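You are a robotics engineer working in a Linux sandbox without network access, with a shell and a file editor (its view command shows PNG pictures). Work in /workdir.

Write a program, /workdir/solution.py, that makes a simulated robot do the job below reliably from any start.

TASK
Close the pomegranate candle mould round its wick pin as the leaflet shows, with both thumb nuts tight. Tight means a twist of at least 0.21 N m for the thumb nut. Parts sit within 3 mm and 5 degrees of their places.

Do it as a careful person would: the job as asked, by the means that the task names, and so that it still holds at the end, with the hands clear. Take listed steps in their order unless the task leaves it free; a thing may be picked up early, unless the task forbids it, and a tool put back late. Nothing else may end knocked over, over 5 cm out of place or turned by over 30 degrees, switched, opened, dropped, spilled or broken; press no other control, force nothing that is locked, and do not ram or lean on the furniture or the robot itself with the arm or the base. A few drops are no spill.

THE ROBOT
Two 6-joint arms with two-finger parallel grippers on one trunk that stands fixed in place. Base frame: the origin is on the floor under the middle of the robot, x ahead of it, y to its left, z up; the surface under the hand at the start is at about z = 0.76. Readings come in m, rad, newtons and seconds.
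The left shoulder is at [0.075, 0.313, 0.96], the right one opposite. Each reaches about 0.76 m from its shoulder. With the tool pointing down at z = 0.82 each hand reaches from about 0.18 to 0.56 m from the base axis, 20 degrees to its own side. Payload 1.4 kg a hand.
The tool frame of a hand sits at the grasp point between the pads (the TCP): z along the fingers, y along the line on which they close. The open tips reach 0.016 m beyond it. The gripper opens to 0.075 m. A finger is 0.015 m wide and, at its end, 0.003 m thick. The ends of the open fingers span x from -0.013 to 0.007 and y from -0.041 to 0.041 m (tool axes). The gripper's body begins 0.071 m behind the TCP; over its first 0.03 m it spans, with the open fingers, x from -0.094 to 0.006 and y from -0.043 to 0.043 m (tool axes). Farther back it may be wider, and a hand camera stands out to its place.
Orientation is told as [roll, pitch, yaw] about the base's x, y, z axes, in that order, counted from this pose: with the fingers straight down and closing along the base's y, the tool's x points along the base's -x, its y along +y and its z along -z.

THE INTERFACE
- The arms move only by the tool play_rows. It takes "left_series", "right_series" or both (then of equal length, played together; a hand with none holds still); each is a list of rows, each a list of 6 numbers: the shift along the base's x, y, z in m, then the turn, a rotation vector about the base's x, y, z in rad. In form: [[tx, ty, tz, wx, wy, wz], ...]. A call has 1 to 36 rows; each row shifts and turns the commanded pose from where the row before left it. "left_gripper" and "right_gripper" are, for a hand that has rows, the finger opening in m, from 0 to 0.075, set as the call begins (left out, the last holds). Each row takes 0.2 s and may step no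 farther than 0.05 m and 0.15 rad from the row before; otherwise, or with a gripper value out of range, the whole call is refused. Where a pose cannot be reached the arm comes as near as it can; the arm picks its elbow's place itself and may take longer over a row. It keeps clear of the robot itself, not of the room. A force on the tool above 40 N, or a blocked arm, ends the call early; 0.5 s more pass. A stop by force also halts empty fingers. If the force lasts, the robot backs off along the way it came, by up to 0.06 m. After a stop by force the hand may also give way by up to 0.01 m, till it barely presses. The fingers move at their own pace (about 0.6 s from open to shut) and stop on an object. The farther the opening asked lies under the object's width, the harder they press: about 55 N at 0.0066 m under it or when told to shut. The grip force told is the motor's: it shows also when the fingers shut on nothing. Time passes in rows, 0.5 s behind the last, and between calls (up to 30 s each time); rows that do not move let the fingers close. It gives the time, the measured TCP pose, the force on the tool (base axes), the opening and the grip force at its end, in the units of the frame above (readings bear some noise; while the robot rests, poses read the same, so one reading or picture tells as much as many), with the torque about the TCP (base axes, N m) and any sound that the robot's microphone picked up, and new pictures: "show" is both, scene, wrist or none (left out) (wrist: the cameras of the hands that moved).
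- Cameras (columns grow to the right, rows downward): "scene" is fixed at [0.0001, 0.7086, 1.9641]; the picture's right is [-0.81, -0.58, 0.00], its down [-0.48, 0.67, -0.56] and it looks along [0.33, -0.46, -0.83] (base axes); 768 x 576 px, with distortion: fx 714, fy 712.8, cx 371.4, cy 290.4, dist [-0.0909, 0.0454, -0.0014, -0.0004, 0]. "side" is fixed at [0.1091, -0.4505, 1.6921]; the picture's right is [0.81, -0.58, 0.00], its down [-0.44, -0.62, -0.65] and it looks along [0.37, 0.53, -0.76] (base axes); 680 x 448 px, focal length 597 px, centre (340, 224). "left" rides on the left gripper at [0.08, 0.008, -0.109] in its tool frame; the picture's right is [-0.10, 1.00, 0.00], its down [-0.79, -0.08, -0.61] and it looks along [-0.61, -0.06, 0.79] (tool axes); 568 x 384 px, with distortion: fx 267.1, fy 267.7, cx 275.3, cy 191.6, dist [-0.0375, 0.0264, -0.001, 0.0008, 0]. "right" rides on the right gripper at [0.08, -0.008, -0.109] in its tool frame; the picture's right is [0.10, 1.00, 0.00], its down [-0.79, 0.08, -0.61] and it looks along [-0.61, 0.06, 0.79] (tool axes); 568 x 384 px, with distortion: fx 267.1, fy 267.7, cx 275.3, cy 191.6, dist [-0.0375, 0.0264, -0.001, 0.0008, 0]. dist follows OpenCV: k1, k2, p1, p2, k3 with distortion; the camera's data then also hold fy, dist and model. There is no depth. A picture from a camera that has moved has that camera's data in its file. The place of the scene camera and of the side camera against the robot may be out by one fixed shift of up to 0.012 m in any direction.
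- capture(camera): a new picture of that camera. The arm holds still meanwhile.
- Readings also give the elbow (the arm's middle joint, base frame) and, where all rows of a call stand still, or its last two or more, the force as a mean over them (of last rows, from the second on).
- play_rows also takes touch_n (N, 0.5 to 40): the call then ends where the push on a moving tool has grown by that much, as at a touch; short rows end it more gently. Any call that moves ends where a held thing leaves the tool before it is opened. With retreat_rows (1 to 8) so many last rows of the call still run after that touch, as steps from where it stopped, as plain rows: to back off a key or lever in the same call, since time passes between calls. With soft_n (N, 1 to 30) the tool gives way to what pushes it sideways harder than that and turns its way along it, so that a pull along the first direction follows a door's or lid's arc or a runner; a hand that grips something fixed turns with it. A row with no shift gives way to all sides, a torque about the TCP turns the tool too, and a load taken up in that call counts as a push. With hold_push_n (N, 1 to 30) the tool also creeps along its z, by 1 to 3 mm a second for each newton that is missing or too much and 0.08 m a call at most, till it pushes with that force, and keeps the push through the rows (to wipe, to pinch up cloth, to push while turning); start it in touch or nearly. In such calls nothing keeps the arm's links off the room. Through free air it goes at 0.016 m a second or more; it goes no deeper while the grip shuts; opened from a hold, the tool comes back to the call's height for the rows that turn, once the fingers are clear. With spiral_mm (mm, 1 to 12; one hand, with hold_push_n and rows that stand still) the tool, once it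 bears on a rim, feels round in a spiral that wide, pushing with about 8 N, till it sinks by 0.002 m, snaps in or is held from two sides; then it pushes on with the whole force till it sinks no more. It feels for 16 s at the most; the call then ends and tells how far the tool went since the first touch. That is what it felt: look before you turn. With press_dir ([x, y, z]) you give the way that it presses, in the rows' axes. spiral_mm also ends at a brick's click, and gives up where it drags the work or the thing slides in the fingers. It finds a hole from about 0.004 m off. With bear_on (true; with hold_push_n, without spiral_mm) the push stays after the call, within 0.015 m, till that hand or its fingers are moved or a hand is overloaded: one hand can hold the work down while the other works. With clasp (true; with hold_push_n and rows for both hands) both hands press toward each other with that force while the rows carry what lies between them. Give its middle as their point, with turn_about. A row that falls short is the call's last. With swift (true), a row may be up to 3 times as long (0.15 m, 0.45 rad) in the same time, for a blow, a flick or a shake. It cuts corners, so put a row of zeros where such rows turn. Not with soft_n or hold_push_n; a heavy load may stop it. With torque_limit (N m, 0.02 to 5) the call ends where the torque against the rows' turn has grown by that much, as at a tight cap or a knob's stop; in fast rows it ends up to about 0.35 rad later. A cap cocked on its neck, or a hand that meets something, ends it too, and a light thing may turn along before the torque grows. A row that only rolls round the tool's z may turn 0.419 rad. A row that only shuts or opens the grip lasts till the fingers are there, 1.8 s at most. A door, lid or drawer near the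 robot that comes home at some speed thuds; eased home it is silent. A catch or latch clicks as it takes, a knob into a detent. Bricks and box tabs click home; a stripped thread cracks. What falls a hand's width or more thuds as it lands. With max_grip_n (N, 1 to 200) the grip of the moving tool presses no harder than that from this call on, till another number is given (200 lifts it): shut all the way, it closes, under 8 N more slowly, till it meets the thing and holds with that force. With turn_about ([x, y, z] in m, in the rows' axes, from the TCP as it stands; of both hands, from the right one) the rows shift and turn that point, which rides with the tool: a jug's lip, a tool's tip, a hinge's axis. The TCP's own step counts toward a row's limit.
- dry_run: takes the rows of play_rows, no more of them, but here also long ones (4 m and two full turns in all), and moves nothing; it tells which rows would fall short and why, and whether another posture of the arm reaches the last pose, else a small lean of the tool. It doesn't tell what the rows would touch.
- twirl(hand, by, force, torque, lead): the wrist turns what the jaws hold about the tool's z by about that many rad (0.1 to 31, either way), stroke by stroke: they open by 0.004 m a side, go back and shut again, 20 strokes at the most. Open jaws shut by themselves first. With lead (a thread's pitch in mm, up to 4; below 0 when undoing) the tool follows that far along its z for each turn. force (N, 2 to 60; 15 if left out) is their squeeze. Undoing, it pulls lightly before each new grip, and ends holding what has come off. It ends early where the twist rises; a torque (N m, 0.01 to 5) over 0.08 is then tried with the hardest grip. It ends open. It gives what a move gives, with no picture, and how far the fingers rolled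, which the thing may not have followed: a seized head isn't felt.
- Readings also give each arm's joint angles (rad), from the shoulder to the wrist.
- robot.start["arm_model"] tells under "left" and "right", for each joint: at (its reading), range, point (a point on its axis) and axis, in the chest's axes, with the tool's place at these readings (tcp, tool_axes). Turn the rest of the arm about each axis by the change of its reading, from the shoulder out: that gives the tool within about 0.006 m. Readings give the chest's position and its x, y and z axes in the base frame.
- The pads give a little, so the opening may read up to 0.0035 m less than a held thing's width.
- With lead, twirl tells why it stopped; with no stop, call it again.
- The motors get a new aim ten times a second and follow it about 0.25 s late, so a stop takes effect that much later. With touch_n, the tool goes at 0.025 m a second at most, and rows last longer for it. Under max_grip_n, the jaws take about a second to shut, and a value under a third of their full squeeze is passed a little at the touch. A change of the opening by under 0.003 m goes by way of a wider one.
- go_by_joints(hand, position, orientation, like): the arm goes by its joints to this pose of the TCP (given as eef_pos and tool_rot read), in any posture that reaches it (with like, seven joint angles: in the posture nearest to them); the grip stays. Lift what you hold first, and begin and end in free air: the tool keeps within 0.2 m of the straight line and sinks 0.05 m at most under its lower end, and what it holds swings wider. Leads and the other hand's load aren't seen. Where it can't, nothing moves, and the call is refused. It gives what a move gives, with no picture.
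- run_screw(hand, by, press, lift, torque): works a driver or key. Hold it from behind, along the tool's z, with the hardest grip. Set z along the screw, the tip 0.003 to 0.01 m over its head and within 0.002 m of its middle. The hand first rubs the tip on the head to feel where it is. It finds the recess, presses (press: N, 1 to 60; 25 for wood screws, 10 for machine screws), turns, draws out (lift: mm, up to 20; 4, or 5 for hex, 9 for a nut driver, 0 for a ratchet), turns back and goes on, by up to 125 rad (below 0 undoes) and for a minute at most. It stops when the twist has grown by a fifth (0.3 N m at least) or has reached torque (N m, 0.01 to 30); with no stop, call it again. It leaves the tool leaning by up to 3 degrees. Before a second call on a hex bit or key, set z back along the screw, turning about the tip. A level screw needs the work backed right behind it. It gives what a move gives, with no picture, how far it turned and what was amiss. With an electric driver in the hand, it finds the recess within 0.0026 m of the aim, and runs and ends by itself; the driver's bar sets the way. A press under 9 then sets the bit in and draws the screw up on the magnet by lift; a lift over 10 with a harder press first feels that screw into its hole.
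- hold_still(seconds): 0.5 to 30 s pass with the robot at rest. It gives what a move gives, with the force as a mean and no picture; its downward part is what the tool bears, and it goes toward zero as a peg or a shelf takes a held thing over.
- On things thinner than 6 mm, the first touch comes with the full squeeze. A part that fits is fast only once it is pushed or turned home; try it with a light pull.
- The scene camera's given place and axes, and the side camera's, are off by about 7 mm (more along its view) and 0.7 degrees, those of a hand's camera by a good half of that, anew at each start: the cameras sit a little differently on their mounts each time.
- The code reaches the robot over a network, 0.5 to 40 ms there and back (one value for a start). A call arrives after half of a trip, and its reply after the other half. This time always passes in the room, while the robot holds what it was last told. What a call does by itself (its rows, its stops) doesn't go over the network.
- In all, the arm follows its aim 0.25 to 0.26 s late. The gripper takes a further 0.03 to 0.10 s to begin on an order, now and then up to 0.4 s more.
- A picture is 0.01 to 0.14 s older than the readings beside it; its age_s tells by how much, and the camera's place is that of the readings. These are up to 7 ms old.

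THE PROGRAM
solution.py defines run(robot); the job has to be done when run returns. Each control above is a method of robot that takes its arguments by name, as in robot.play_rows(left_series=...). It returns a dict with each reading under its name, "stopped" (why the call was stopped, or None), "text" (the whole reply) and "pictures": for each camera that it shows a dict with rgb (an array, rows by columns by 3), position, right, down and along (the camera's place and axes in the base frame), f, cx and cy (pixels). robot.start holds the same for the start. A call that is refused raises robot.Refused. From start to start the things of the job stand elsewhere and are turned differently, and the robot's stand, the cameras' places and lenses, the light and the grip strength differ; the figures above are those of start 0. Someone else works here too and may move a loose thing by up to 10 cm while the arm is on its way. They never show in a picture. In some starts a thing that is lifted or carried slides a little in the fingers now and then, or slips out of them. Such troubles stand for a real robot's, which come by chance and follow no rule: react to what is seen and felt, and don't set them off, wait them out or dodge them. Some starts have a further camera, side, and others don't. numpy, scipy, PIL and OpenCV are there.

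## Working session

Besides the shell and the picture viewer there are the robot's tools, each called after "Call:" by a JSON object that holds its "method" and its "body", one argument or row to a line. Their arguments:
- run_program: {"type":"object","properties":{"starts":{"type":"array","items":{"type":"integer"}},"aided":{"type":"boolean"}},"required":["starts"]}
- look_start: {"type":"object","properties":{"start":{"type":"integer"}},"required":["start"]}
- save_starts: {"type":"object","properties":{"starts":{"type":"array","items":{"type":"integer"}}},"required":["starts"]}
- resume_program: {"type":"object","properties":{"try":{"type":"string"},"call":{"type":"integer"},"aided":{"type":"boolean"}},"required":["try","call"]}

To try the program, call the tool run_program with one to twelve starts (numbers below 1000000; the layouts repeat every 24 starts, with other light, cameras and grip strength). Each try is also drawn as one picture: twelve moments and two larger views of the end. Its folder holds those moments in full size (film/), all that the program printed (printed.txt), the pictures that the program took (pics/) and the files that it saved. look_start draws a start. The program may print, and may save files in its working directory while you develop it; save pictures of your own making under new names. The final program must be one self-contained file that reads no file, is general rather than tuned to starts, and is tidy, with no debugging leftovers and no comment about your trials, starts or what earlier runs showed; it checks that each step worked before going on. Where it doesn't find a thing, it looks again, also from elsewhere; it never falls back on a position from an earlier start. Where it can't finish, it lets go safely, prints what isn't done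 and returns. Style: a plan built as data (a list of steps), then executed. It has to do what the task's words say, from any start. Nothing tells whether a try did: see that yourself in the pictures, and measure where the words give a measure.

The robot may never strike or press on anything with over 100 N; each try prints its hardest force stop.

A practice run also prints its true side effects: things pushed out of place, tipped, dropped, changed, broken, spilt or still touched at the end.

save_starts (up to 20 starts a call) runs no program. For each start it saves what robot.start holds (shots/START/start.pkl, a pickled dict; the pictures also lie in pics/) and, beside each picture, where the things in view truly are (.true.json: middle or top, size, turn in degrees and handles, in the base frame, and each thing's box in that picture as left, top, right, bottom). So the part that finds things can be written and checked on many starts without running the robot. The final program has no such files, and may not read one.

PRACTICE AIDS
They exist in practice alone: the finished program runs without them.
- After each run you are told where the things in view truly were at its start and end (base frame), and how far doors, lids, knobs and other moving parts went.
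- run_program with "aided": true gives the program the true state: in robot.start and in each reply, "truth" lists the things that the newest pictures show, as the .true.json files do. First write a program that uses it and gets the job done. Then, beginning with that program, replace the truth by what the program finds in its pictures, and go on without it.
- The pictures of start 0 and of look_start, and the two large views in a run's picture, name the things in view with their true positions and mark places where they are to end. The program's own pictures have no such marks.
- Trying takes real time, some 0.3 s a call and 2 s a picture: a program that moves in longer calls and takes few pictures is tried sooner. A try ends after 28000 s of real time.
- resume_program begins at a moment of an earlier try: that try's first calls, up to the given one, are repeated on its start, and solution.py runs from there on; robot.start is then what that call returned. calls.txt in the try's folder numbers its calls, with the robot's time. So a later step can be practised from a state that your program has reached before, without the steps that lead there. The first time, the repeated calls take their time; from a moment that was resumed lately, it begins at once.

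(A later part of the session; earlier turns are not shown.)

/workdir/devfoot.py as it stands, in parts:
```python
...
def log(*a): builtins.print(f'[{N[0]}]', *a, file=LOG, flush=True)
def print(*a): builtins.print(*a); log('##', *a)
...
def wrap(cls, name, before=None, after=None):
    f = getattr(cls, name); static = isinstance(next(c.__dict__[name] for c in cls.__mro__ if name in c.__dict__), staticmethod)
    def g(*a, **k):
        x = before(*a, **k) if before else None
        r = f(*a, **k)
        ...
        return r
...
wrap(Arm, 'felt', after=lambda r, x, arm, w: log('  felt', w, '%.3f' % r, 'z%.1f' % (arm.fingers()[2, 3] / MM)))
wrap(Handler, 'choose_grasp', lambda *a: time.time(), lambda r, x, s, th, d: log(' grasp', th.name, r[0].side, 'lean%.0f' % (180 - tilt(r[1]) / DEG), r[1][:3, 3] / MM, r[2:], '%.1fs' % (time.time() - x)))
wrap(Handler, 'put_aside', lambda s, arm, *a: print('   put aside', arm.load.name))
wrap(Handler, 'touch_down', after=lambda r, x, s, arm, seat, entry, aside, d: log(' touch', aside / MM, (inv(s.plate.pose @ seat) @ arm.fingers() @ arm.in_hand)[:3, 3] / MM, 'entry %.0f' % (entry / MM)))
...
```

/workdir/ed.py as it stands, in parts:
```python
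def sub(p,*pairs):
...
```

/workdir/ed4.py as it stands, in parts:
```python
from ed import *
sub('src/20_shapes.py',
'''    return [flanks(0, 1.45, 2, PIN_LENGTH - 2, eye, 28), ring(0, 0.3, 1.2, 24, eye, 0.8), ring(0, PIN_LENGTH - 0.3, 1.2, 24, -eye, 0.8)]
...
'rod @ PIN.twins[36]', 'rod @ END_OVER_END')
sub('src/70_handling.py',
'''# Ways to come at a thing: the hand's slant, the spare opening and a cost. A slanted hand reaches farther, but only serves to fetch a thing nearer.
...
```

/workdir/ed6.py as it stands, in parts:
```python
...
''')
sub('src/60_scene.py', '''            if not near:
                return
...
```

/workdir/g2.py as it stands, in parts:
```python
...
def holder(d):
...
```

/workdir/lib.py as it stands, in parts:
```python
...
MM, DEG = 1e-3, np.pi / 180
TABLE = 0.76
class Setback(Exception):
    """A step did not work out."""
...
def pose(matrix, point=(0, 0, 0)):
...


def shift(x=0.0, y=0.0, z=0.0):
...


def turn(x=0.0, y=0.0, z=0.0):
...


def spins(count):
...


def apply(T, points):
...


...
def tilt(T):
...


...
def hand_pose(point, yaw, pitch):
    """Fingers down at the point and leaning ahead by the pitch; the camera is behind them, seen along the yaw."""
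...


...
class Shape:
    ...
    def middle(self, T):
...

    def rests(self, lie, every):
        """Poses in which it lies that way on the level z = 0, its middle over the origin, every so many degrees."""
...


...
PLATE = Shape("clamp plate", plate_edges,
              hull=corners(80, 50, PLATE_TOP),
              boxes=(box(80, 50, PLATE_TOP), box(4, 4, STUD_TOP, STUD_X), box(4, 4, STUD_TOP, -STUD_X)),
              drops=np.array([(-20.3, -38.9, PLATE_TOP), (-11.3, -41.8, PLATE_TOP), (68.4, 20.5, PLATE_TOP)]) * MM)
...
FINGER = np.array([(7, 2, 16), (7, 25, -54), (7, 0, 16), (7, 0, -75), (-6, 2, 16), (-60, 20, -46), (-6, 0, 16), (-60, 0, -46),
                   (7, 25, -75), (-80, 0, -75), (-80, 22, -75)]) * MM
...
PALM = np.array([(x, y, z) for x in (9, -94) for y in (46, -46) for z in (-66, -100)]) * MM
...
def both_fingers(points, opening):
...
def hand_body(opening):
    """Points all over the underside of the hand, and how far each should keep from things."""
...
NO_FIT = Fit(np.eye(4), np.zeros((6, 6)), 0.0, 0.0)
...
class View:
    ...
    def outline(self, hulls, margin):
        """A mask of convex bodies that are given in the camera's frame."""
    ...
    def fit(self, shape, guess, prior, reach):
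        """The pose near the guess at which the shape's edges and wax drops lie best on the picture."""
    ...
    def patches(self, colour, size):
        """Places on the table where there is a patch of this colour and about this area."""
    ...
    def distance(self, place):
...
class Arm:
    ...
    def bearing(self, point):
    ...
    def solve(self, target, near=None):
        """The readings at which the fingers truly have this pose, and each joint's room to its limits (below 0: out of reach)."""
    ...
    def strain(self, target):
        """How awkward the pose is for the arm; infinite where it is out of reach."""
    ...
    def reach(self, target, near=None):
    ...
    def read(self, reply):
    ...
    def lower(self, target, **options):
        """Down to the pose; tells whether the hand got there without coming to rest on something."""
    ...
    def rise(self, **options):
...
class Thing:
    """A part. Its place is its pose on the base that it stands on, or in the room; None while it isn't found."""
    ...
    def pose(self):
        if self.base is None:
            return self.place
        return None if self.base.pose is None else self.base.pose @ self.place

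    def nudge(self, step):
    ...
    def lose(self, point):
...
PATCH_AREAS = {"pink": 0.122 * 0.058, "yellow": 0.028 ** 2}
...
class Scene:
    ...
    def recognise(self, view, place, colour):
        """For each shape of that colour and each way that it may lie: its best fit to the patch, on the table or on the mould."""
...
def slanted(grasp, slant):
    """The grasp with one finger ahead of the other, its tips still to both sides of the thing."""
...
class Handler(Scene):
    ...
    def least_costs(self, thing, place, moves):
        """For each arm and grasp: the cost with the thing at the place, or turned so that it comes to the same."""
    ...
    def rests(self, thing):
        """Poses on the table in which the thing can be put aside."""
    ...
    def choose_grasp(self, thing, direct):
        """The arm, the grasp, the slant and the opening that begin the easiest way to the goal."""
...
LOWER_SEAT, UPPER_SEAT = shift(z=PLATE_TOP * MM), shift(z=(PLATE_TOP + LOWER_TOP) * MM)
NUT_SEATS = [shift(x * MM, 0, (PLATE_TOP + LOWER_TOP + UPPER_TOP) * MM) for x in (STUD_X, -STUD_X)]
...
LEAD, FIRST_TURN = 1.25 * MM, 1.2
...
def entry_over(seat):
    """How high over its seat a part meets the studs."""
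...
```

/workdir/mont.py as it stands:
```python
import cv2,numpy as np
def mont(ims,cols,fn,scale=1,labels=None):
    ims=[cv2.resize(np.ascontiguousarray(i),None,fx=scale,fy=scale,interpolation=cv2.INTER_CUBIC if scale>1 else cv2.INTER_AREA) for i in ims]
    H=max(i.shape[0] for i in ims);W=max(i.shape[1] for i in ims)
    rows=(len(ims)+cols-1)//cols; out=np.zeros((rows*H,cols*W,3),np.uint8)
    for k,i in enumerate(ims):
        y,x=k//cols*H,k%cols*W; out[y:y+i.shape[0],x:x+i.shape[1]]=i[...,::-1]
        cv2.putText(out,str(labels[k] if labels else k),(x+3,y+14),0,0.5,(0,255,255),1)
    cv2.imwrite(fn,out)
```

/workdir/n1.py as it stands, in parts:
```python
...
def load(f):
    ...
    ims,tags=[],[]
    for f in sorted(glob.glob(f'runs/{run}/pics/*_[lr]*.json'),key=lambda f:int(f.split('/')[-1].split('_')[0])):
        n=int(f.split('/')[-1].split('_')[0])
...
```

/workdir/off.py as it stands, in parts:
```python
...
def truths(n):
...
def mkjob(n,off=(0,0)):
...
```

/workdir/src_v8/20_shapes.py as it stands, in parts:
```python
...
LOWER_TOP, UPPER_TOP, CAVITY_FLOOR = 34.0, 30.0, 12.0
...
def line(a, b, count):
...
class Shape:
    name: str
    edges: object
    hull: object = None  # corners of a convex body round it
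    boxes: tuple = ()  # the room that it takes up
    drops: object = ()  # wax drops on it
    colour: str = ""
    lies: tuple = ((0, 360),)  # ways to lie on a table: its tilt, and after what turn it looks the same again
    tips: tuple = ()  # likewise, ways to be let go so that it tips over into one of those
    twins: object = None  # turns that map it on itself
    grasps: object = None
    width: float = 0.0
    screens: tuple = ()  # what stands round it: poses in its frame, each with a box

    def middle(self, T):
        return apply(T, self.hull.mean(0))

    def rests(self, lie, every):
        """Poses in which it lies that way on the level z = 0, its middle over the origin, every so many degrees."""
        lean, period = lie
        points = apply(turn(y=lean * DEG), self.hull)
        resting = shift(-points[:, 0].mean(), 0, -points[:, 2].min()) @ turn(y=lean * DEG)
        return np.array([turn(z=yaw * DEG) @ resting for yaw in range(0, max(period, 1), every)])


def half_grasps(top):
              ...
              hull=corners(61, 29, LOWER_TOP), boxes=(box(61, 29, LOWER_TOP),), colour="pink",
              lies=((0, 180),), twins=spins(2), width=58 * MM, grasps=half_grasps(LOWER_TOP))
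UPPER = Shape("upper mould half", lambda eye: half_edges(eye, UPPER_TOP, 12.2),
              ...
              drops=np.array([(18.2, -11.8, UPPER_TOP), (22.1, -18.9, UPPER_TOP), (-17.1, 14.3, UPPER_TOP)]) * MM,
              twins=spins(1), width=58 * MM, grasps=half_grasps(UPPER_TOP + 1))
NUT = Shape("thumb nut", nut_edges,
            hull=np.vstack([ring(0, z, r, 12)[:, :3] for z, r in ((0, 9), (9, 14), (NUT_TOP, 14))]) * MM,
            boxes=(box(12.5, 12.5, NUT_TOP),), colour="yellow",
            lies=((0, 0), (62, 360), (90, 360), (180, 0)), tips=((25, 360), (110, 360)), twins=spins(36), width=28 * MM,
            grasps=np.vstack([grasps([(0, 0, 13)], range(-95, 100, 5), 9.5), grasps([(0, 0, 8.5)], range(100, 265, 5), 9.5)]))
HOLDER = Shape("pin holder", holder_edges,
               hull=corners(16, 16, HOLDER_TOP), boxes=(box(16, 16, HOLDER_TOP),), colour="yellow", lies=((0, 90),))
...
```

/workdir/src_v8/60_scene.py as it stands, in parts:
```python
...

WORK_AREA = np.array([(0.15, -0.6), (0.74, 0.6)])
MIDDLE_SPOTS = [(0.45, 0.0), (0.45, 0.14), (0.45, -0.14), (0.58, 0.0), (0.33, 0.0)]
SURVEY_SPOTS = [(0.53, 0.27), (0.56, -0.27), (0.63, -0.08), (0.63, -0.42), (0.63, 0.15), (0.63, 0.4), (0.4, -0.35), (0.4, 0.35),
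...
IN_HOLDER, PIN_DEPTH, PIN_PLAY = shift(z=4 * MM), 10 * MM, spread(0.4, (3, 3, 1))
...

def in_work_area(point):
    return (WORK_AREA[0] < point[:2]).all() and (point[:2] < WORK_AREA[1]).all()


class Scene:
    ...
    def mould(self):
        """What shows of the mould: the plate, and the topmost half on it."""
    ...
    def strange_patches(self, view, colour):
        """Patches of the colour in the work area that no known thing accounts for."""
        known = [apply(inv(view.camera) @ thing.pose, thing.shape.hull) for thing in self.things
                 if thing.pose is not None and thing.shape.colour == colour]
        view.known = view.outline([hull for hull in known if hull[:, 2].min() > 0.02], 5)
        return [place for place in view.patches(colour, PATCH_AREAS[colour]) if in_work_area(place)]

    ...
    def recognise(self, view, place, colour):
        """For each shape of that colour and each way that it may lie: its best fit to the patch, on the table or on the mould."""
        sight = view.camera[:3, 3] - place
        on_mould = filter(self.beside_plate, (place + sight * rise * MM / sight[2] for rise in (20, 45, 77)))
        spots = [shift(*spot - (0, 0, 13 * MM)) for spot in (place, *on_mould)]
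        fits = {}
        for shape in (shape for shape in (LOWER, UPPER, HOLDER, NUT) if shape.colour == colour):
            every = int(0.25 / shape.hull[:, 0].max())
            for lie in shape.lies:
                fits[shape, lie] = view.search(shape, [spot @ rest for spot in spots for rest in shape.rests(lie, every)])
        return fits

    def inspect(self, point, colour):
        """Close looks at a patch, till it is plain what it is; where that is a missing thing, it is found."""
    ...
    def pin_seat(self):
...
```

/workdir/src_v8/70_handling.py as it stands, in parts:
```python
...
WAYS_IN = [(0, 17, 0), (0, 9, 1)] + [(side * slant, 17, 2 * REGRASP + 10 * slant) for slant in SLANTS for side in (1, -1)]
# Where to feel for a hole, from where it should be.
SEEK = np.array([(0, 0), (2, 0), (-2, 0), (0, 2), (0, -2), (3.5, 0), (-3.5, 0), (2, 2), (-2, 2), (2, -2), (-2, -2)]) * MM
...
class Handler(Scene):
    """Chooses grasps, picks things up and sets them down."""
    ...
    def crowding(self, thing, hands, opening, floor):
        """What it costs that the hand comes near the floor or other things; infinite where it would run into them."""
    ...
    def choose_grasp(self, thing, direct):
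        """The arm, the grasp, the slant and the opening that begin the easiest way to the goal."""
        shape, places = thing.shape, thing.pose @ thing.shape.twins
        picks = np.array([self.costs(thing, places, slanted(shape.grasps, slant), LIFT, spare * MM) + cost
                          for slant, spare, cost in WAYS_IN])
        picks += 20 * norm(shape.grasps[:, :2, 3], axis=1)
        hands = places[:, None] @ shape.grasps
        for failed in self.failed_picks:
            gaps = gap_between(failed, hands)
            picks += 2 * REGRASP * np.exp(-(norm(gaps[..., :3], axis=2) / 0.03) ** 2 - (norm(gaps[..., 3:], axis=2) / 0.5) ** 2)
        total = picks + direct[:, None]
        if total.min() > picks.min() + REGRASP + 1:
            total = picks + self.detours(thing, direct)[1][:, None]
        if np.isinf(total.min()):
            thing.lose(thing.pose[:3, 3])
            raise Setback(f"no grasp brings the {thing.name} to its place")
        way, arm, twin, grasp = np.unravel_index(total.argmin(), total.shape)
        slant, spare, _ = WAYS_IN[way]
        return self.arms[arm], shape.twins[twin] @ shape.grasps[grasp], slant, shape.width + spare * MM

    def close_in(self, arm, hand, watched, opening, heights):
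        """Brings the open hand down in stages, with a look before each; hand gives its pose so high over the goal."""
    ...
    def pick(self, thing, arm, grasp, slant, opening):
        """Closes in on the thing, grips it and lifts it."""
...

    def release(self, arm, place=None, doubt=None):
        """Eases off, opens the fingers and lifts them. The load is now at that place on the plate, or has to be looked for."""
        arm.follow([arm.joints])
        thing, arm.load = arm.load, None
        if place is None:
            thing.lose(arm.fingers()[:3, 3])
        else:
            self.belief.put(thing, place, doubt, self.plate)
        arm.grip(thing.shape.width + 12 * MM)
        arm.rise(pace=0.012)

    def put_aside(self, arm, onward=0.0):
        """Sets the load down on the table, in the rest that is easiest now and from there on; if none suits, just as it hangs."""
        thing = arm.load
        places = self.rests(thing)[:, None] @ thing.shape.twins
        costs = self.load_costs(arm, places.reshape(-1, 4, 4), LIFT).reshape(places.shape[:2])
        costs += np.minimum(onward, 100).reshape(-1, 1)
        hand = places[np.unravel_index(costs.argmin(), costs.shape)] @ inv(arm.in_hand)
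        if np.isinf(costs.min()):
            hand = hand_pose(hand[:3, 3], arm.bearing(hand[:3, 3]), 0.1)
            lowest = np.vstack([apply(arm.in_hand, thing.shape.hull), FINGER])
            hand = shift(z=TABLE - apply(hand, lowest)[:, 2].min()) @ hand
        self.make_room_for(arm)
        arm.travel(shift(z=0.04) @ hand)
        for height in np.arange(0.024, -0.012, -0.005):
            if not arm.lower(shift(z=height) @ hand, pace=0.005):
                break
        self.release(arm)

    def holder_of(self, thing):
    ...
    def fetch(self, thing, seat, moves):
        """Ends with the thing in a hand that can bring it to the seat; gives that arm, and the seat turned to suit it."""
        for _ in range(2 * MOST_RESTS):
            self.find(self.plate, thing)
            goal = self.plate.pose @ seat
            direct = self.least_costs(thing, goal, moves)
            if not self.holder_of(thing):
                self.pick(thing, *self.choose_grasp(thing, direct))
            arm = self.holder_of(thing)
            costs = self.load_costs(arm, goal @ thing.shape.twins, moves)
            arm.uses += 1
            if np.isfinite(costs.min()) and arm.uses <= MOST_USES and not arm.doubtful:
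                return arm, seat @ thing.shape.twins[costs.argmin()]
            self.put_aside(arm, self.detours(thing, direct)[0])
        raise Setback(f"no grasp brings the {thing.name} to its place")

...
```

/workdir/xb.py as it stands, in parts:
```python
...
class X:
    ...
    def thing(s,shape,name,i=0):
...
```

View /workdir/v/b.png

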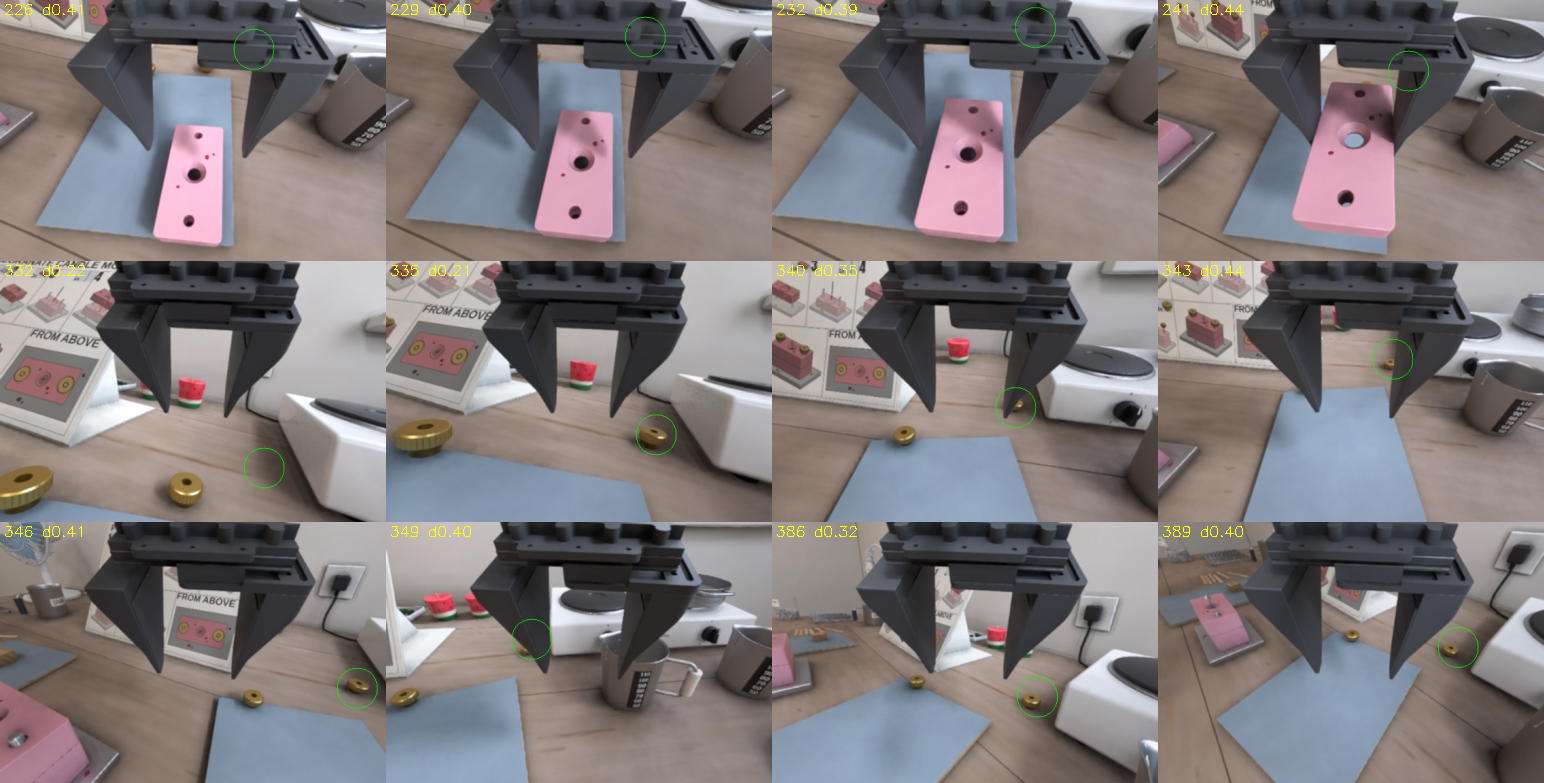

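```bash
cd /workdir; python3 - <<'EOF'
from off import *
for n in (0,6,4,11):
    for t in truths(n):
        if t['centre'][0]>.6 and 'nut' not in t['name'] and 'mould half' not in t['name']: print(n,t['name'],t['centre'],t.get('size'),t.get('yaw'))
EOF
cat > n4.py <<'EOF'
from n1 import *
import sys
np.set_printoptions(precision=0,suppress=True,linewidth=200)
lens0={s:pose(Rotation.from_matrix(np.array([(k*0.10,1,0),(-0.79,k*0.08,-0.61),(-0.61,k*0.06,0.79)]).T).as_matrix(),(0.08,-k*0.008,-0.109)) for s,k in (('right',1),('left',-1))}
class S(Scene):
    def __init__(s): s.plate=Thing(PLATE); s.plate.place=shift(.44,.02,.76); s.things=[]
s=S()
for run,lo,hi in [(a.split(':')[0],*map(int,a.split(':')[1:])) for a in sys.argv[1:]]:
  for f in sorted(glob.glob(f'runs/{run}/pics/*_[lr]*.json'),key=lambda f:int(f.split('/')[-1].split('_')[0])):
    n=int(f.split('/')[-1].split('_')[0]); side=f.split('_')[-1][:-5]
    if not lo<=n<=hi: continue
    v=load(f); v.hidden=v.outline([apply(inv(lens0[side]),h) for h in both_fingers(FINGER,.06)+[PALM]],3)
    for c in PATCH_AREAS:
        for p in v.patches(c,PATCH_AREAS[c]):
            if .74<p[0]<.86 and abs(p[1])<.6 and v.distance(p)<.42:
                fits=s.recognise(v,p,c); k,fit=max(fits.items(),key=lambda i:i[1].match)
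                if fit.match>.3: print(run[-3:],n,side[0],c,p[:2]/MM,'d%.2f'%v.distance(p),k[0].name,k[1][0],'%.2f'%fit.match,k[0].middle(v.camera@fit.pose)/MM)
EOF
timeout 500 python3 n4.py 037_start270:340:520 034_start241:760:900
```

```text
0 steel wax pitcher [0.613, -0.426, 0.808] [0.134, 0.086, 0.095] 60.0
270 346 r yellow [ 751. -325.] d0.40 thumb nut 0 0.70 [ 764. -330.  768.]
270 431 r yellow [779. -72.] d0.34 thumb nut 62 0.81 [769. -74. 784.]
270 431 r yellow [ 744. -321.] d0.37 thumb nut 0 0.63 [ 760. -332.  766.]
270 486 r yellow [760. -48.] d0.42 thumb nut 62 0.65 [770. -39. 771.]
270 492 r yellow [ 751. -325.] d0.40 thumb nut 0 0.70 [ 764. -330.  768.]
241 770 r yellow [ 777. -222.] d0.30 thumb nut 62 0.80 [ 763. -229.  786.]
241 770 r yellow [ 763. -126.] d0.34 thumb nut 62 0.69 [ 774. -118.  773.]
241 773 r yellow [ 771. -194.] d0.35 thumb nut 62 0.70 [ 780. -180.  769.]
241 773 r yellow [757. -96.] d0.41 thumb nut 90 0.55 [761. -87. 777.]
241 779 r yellow [ 783. -261.] d0.42 thumb nut 62 0.82 [ 772. -258.  784.]
241 779 r yellow [ 759. -177.] d0.39 thumb nut 90 0.45 [ 765. -169.  779.]
241 815 r yellow [ 779. -223.] d0.30 thumb nut 62 0.80 [ 764. -230.  787.]
241 815 r yellow [ 766. -126.] d0.33 thumb nut 90 0.69 [ 778. -117.  774.]
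241 818 r yellow [ 769. -194.] d0.34 thumb nut 62 0.70 [ 782. -178.  770.]
241 818 r yellow [756. -97.] d0.41 thumb nut 90 0.52 [759. -89. 777.]
241 827 r yellow [ 769. -237.] d0.31 thumb nut 62 0.81 [ 760. -238.  784.]
241 827 r yellow [ 754. -145.] d0.33 thumb nut 62 0.81 [ 750. -146.  780.]
241 860 r yellow [ 763. -166.] d0.35 thumb nut 62 0.82 [ 756. -166.  782.]
241 860 r yellow [ 776. -258.] d0.37 thumb nut 62 0.82 [ 769. -256.  782.]
241 863 r yellow [ 777. -225.] d0.30 thumb nut 62 0.80 [ 763. -232.  787.]
241 863 r yellow [ 764. -129.] d0.34 thumb nut 62 0.71 [ 773. -122.  771.]
241 866 r yellow [ 769. -195.] d0.34 thumb nut 62 0.70 [ 783. -177.  769.]
241 866 r yellow [756. -97.] d0.41 thumb nut 90 0.54 [760. -88. 777.]
241 869 r yellow [ 771. -239.] d0.35 thumb nut 62 0.82 [ 766. -241.  781.]
241 872 r yellow [ 755. -165.] d0.42 thumb nut 62 0.83 [ 751. -165.  781.]
```

```bash
cd /workdir; cat > ed9.py <<'EOF'
from ed import *
sub('src/60_scene.py', '''WORK_AREA = np.array([(0.15, -0.6), (0.74, 0.6)])
''', '''NEAREST, FARTHEST, WIDEST = 0.15, 0.82, 0.6  # of the work area
LEAFLET_AT = 0.74  # what is printed on the leaflet seems to lie beyond this
''', '''def in_work_area(point):
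    return (WORK_AREA[0] < point[:2]).all() and (point[:2] < WORK_AREA[1]).all()
''', '''def in_work_area(point, farthest=LEAFLET_AT):
    return NEAREST < point[0] < farthest and abs(point[1]) < WIDEST
''', '''PATCH_AREAS[colour]) if in_work_area(place)]''', '''PATCH_AREAS[colour]) if in_work_area(place, FARTHEST)]''',
'''        """For each shape of that colour and each way that it may lie: its best fit to the patch, on the table or on the mould."""
''', '''        """For each shape of that colour and each way that it may lie: its best fit to the patch, on the table or on the mould.

        A printed nut looks like a tipped one, so as far away as the leaflet only what lies flat counts.
        """
''', '''shape.rests(lie, every)])
        return fits
''', '''shape.rests(lie, every)])
        _, (lean, _) = max(fits, key=lambda kind: fits[kind].match)
        return fits if in_work_area(place) or lean % 180 == 0 else dict.fromkeys(fits, NO_FIT)
''')
EOF
PYTHONPATH=. python3 ed9.py; sh build.sh
cat > t6.py <<'EOF'
from off import *
def test(job,thing,seat,moves):
    keep=thing.base,thing.place
    goal=job.plate.pose@seat; direct=job.least_costs(thing,goal,moves)
    try:
        arm,g,sl,op=job.choose_grasp(thing,direct)
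        T=thing.pose@slanted(g,sl); e=arm.solve(shift(z=.06)@T)[0][2]/DEG
        r=f"{arm.side[0]}{180-tilt(g)/DEG:.0f}{'s%.0f'%(sl/DEG) if sl else ''} e{e:.0f}"
    except Setback as e: r='NONE'
    thing.base,thing.place=keep
    return r
job=mkjob(6); job.lower.base,job.lower.place=job.plate,LOWER_SEAT; job.upper.base,job.upper.place=job.plate,UPPER_SEAT
seat=NUT_SEATS[0]; entry=entry_over(seat); moves=(entry,0),(entry+.03,0),(entry,-FIRST_TURN/2),(entry,-FIRST_TURN)
job.nuts[0].place=None
for x in (.72,.76,.79):
    out=[]
    for y in (0,-.15,-.33,-.5):
        job.nuts[1].place=shift(x,y,TABLE); out.append(test(job,job.nuts[1],seat,moves))
    print('nut',x,out,flush=True)
job.nuts[1].place=None; job.upper.base=None; e=entry_over(UPPER_SEAT)
for x in (.68,.71,.74):
    out=[]
    for y in (-.05,-.3):
      for yaw in (0,45,90,135):
        job.upper.place=shift(x,y,TABLE)@turn(z=yaw*DEG); out.append(test(job,job.upper,UPPER_SEAT,((0,0),(e+.03,0))))
    print('upper',x,out,flush=True)
job.upper.place=None
for x in (.64,.67,.70):
    out=[]
    for y in (.1,.35):
        job.holder.place=shift(x,y,TABLE+.009); job.pin.base=job.holder; job.pin.place=IN_HOLDER; out.append(test(job,job.pin,job.pin_seat(),((0,0),(PIN_DEPTH+.04,0))))
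    print('pin',x,out,flush=True)
EOF
(timeout 550 python3 t6.py > t6.txt 2>&1 &) ; timeout 540 python3 n4.py 037_start270:340:450 034_start241:760:830 $(for i in 264 265 266 267 268 269 270 271 272 273 274 275; do echo 037_start$i:39:90; done) $(for i in 252 253 254 255 256 257 258 259 260 261 262 263; do echo 036_start$i:39:90; done); cat t6.txt
```

```text
270 346 r yellow [ 751. -325.] d0.40 thumb nut 0 0.70 [ 764. -330.  768.]
270 431 r yellow [ 744. -321.] d0.37 thumb nut 0 0.63 [ 760. -332.  766.]
265 79 r pink [ 770. -205.] d0.33 upper mould half 0 0.34 [ 764. -210.  779.]
265 79 r pink [769. -11.] d0.40 lower mould half 0 0.31 [784.  17. 790.]
275 86 r pink [ 765. -176.] d0.39 upper mould half 0 0.34 [ 773. -172.  773.]
nut 0.72 ['NONE', 'NONE', 'r40s-14 e28', 'NONE']
nut 0.76 ['NONE', 'NONE', 'NONE', 'NONE']
nut 0.79 ['NONE', 'NONE', 'NONE', 'NONE']
upper 0.68 ['r45s-7 e43', 'r45s7 e43', 'NONE', 'NONE', 'r40 e51', 'r45 e41', 'r40s-22 e21', 'r45 e41']
upper 0.71 ['NONE', 'NONE', 'NONE', 'NONE', 'r45 e43', 'r40s14 e42', 'NONE', 'r40s-14 e42']
upper 0.74 ['NONE', 'NONE', 'NONE', 'NONE', 'r45 e33', 'r40s22 e32', 'NONE', 'r40s-22 e32']
pin 0.64 ['l40 e48', 'l35 e54']
pin 0.67 ['l45 e42', 'l40 e49']
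pin 0.7 ['l60 e67', 'l45 e42']
```

```bash
cd /workdir; cat > t7.py <<'EOF'
from off import *
job=mkjob(6); arm=job.right
print(arm.shoulder, arm.limits/DEG)
xs=np.arange(.55,.85,.004)
for roll in (0,30,60,90,120,180):
  out=[]
  for lean in (30,40,50,60,70):
    Ts=np.array([hand_pose((x,-.313,TABLE+.016),0,lean*DEG)@turn(z=roll*DEG)@shift(z=-.014) for x in xs])
    ok=np.isfinite(arm.strain(Ts))
    pts,sz=hand_body(0.0); low=(apply(Ts[0],pts)[:,2]-sz)
    out.append('%d: x%.3f cam%.0f palm%.0f fin%.0f'%(lean,xs[ok].max() if ok.any() else 0,(low[-1]-TABLE)/MM,(low[sz==.005].min()-TABLE)/MM,(low[sz==0].min()-TABLE)/MM))
  print(roll,' | '.join(out))
EOF
python3 t7.py
```

```text
[ 0.1 -0.3  0.9] [[-145.7  -85.7    7.7  -85.7    4.3 -115.7]
 [ 170.7  115.7  134.6   85.7  175.7  115.7]]
0 30: x0.682 cam43 palm76 fin11 | 40: x0.722 cam19 palm66 fin10 | 50: x0.762 cam-6 palm56 fin9 | 60: x0.794 cam-32 palm43 fin9 | 70: x0.814 cam-57 palm30 fin9
30 30: x0.686 cam48 palm65 fin11 | 40: x0.726 cam26 palm52 fin10 | 50: x0.766 cam2 palm39 fin9 | 60: x0.794 cam-22 palm24 fin9 | 70: x0.818 cam-47 palm9 fin9
60 30: x0.698 cam63 palm58 fin12 | 40: x0.738 cam45 palm44 fin11 | 50: x0.774 cam24 palm28 fin11 | 60: x0.802 cam3 palm13 fin10 | 70: x0.818 cam-20 palm-3 fin10
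90 30: x0.718 cam83 palm57 fin13 | 40: x0.754 cam70 palm43 fin13 | 50: x0.786 cam55 palm27 fin13 | 60: x0.810 cam37 palm11 fin13 | 70: x0.822 cam18 palm-5 fin13
120 30: x0.738 cam103 palm37 fin12 | 40: x0.710 cam96 palm16 fin11 | 50: x0.646 cam86 palm-4 fin11 | 60: x0.566 cam72 palm-24 fin5 | 70: x0.000 cam56 palm-43 fin-8
180 30: x0.000 cam123 palm33 fin11 | 40: x0.000 cam122 palm12 fin11 | 50: x0.000 cam116 palm-10 fin9 | 60: x0.000 cam107 palm-30 fin-6 | 70: x0.000 cam93 palm-50 fin-20
```

```bash
cd /workdir; python3 - <<'EOF'
import cv2,glob,json,numpy as np
from mont import mont
def ls(run):
    out=[]
    for f in sorted(glob.glob(f'runs/{run}/pics/*_[lr]*.json'),key=lambda f:int(f.split('/')[-1].split('_')[0])):
        p=json.load(open(f)); out.append((int(f.split('/')[-1].split('_')[0]),f.split('_')[-1][0],np.array(p['position']),f[:-5]+'.png'))
    return out
a=ls('037_start266'); print(' '.join(f'{n}{s}' for n,s,p,f in a if 270<n<620))
b=ls('037_start273'); print(' '.join(f'{n}{s}' for n,s,p,f in b if 110<n<230))
EOF
python3 - <<'EOF'
import re
L=[l.split() for l in open('/workdir/runs/037_start265/calls.txt')]
print([ (l[0],l[1]) for l in L if l[3]=='hold_still'])
print([l[0] for l in L if l[3]=='capture'][-60:])
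EOF
```

```text
271r 275r 278r 286r 289r 296r 313r 330r 347r 364r 381r 384r 387r 391r 394r 402r 405r 408r 411r 417r 434r 451r 468r 485r 516r 519r 524l 527l 530l 538l 541l 544l 547l 550l 555r 559l 564l 581l 585r 588r
114l 117l 121l 124l 127l 136l 141l 146l 160l 163l 167l 170l 173l 183l 186l 190l 193l 196l 200l 203l 211l 215l 220l
[('326', '527.7'), ('465', '858.9'), ('582', '1148.8')]
['144', '147', '150', '153', '156', '159', '169', '172', '175', '178', '182', '185', '188', '196', '211', '214', '218', '221', '224', '232', '235', '240', '251', '254', '258', '261', '264', '272', '275', '280', '296', '299', '302', '305', '314', '330', '333', '337', '340', '343', '351', '354', '359', '375', '378', '381', '489', '492', '495', '498', '616', '619', '622', '625', '641', '644', '647', '650', '653', '656']
```

```bash
cd /workdir; python3 - <<'EOF'
import cv2,glob,json,numpy as np
from mont import mont
sel=['275','278','286','289','296','313','330','347','364','381','384','387','394','402','411','417','434','485','516','519']
ims=[]
for s in sel:
    im=cv2.imread(f'runs/037_start266/pics/{s}_right.png')[::-1,::-1,::-1]
    ims.append(im[150:384,140:450].copy())
mont(ims,5,'v/a.png',1,sel)
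EOF
sed -n 312,329p runs/037_start265/calls.txt | awk '{printf "%s:%s:%s ",$1,$2,substr($4,1,4)}'
```

```text
312:503.0:play 313:503.7:play 314:503.7:capt 315:513.3:play 316:515.2:play 317:516.5:play 318:517.9:play 319:519.2:play 320:520.6:play 321:521.9:play 322:523.2:play 323:524.6:play 324:525.9:play 325:526.7:play 326:527.7:hold 327:530.8:play 328:533.2:play 329:534.0:play 
```

View /workdir/v/a.png

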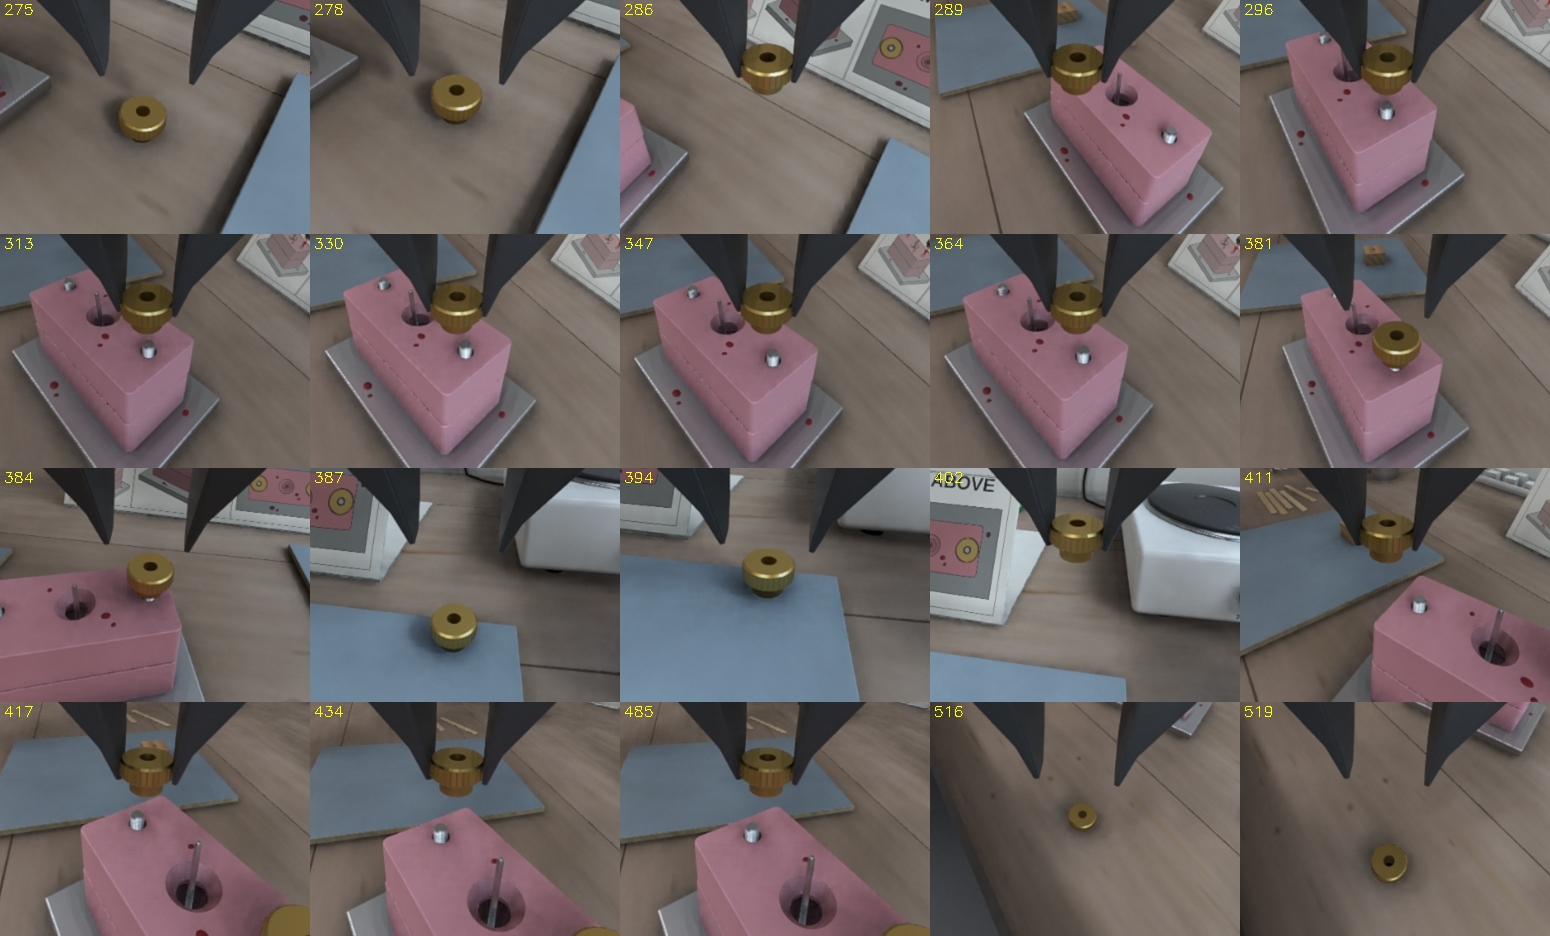

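```bash
cd /workdir; cat > ed10.py <<'EOF'
from ed import *
sub('src/20_shapes.py', '''    width: float = 0.0
''', '''    width: float = 0.0
    ledge: float = None  # how far beyond its middle there is a rim that a fingertip can draw it by
''', '''width=58 * MM, grasps=half_grasps(LOWER_TOP))''', '''width=58 * MM, ledge=-23 * MM, grasps=half_grasps(LOWER_TOP))''',
'''width=58 * MM, grasps=half_grasps(UPPER_TOP + 1))''', '''width=58 * MM, ledge=-12 * MM, grasps=half_grasps(UPPER_TOP + 1))''',
'''            lies=((0, 0), (62, 360), (90, 360), (180, 0)), tips=((25, 360), (110, 360)), twins=spins(36), width=28 * MM,
''', '''            lies=((0, 0), (62, 360), (90, 360), (180, 0)), tips=((25, 360), (110, 360)),
            twins=spins(36), width=28 * MM, ledge=14 * MM,
''')
sub('src/70_handling.py', '''# Where to feel for a hole''', '''# The shut fingers, one above the other, with their tips just behind a rim: the hand's longest reach.
HOOKS = np.array([hand_pose((10 * MM, 0, -3 * MM), 0, lean * DEG) @ turn(z=roll * DEG) @ shift(z=-16 * MM)
                  for lean in range(30, 65, 5) for roll in (90, -90)])
EASY_REACH, MOST_DRAW = 0.56, 0.07  # from the shoulder, and in one go
# Where to feel for a hole''',
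'''        """The arm, the grasp, the slant and the opening that begin the easiest way to the goal."""''',
'''        """The arm, the grasp, the slant and the opening that begin the easiest way to the goal; None if there is no way."""''',
'''            thing.lose(thing.pose[:3, 3])
            raise Setback(f"no grasp brings the {thing.name} to its place")
        way,''', '''            return None
        way,''',
'''    def release(self, arm''', '''    def draw_near(self, thing):
        """Draws a thing that lies too far off for any grasp toward the arm, with the fingertips."""
        def ledge(back=0.0):
            hull = apply(thing.pose, thing.shape.hull)
            return shift(*hull[:, :2].mean(0), hull[:, 2].max()) @ turn(z=arm.bearing(point)) @ shift(thing.shape.ledge - back)
        point = thing.shape.middle(thing.pose)
        arm = min(self.arms, key=lambda arm: norm(point - arm.shoulder))
        far, costs = norm((point - arm.shoulder)[:2]) - EASY_REACH, np.array([np.inf])
        if far > 0 and thing.shape.ledge:
            hands = ledge() @ HOOKS
            costs = self.crowding(thing, hands, 0, np.full(len(hands), TABLE)) + arm.strain(hands) + 2 * hands[:, 2, 2]
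        if np.isinf(costs.min()):
            thing.lose(point)
            raise Setback(f"no grasp brings the {thing.name} to its place")
        hook = HOOKS[costs.argmin()]
        self.close_in(arm, lambda height: shift(z=height) @ ledge() @ hook, [thing], 0, (0.065, 0.04, 0.02, 0.007))
        arm.line(ledge() @ hook, trim=True, pace=0.004)
        way = [shift(z=-4 * MM) @ ledge(back) @ hook for back in np.linspace(0.01, 0.01 + min(far, MOST_DRAW), 6)]
        thing.lose(way[-1][:3, 3])
        arm.line(*way, pace=0.004)
        arm.rise(pace=0.012)

    def release(self, arm''',
'''np.arange(0.024, -0.012, -0.005)''', '''np.arange(0.024, -0.012, -0.003)''',
'''            if not self.holder_of(thing):
                self.pick(thing, *self.choose_grasp(thing, direct))
''', '''            if not self.holder_of(thing):
                choice = self.choose_grasp(thing, direct)
                if not choice:
                    self.draw_near(thing)
                    continue
                self.pick(thing, *choice)
''')
EOF
PYTHONPATH=. python3 ed10.py; sh build.sh
python3 - <<'EOF'
import re
s=open('/workdir/devfoot.py').read()
s=s.replace("lambda r, x, s, th, d: log(' grasp', th.name, r[0].side,","lambda r, x, s, th, d: log(' no grasp') if not r else log(' grasp', th.name, r[0].side,")
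if 'draw_near' not in s: s=s.replace("wrap(Handler, 'put_aside'","wrap(Handler, 'draw_near', lambda s, th: print('   draw near', th.name, th.pose[:3, 3] / MM))\nwrap(Handler, 'put_aside'")
open('/workdir/devfoot.py','w').write(s)
EOF
cat > xrake.py <<'EOF'

# ---- dev: draw every far part nearer once before gripping it; no pin, no tightening
_cg = Handler.choose_grasp; _RAKED = set()
def choose_grasp(self, thing, direct):
    p = thing.pose[:3, 3]; r = min(norm((p - a.shoulder)[:2]) for a in self.arms)
    if thing not in _RAKED and r > (0.585 if thing.shape is NUT else 0.565) and thing.shape.ledge:
        _RAKED.add(thing); return None
    return _cg(self, thing, direct)
Handler.choose_grasp = choose_grasp
_mp = make_plan
def make_plan(job):
    return [s for s in _mp(job) if not s.what.startswith(('tighten', 'make sure', 'leave the'))]
EOF
cat > t8.py <<'EOF'
from off import *
for n in range(24):
    job=mkjob(n); print(n,[(t.name[:3],round(min(norm((t.pose[:3,3]-a.shoulder)[:2]) for a in job.arms),3)) for t in (job.lower,job.upper,*job.nuts) if t.pose is not None and min(norm((t.pose[:3,3]-a.shoulder)[:2]) for a in job.arms)>.56],end='; ')
job=mkjob(6); arm=job.right; th=job.nuts[0]
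for p in [(.72,0),(.72,-.15),(.759,-.329),(.78,-.33),(.76,-.15),(.72,-.5)]:
    hands=shift(*p,TABLE+.018)@turn(z=arm.bearing(np.r_[p,0]))@shift(.014)@HOOKS
    job.nuts[1].place=None; job.upper.place=None
    print(p,job.crowding(th,hands,0,np.full(len(hands),TABLE))+arm.strain(hands)+2*hands[:,2,2])
EOF
python3 t8.py; sh mk.sh xrake.py
```

```text
0 [('thu', np.float64(0.581))]; 1 [('thu', np.float64(0.59)), ('thu', np.float64(0.565))]; 2 [('thu', np.float64(0.585))]; 3 []; 4 [('low', np.float64(0.576)), ('upp', np.float64(0.582))]; 5 [('upp', np.float64(0.565)), ('thu', np.float64(0.604))]; 6 [('thu', np.float64(0.589)), ('thu', np.float64(0.635))]; 7 [('thu', np.float64(0.569))]; 8 []; 9 []; 10 []; 11 []; 12 []; 13 [('thu', np.float64(0.591))]; 14 [('thu', np.float64(0.598))]; 15 [('thu', np.float64(0.633))]; 16 [('thu', np.float64(0.603))]; 17 [('thu', np.float64(0.6))]; 18 [('thu', np.float64(0.579)), ('thu', np.float64(0.612))]; 19 []; 20 [('thu', np.float64(0.581))]; 21 [('thu', np.float64(0.642))]; 22 [('thu', np.float64(0.618))]; 23 [('thu', np.float64(0.598)), ('thu', np.float64(0.603))]; (0.72, 0) [ inf  inf  inf  inf  inf  inf  inf  inf  inf  inf  inf  inf 21.6 21.7]
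(0.72, -0.15) [ inf  inf  inf  inf  inf  inf -1.  -1.  -1.2 -1.2 -1.1 -1.1 -1.  -1. ]
(0.759, -0.329) [ inf  inf  inf  inf  inf  inf  inf  inf 20.2 20.2 -0.9 -0.9 -0.9 -0.9]
(0.78, -0.33) [ inf  inf  inf  inf  inf  inf  inf  inf  inf  inf  inf  inf 20.1 20.1]
(0.76, -0.15) [ inf  inf  inf  inf  inf  inf  inf  inf  inf  inf 22.4 22.5 -0.5 -0.5]
(0.72, -0.5) [ inf  inf  inf  inf  inf  inf 23.5 23.7 -0.9 -0.9 -1.  -1.  -0.9 -0.9]
```

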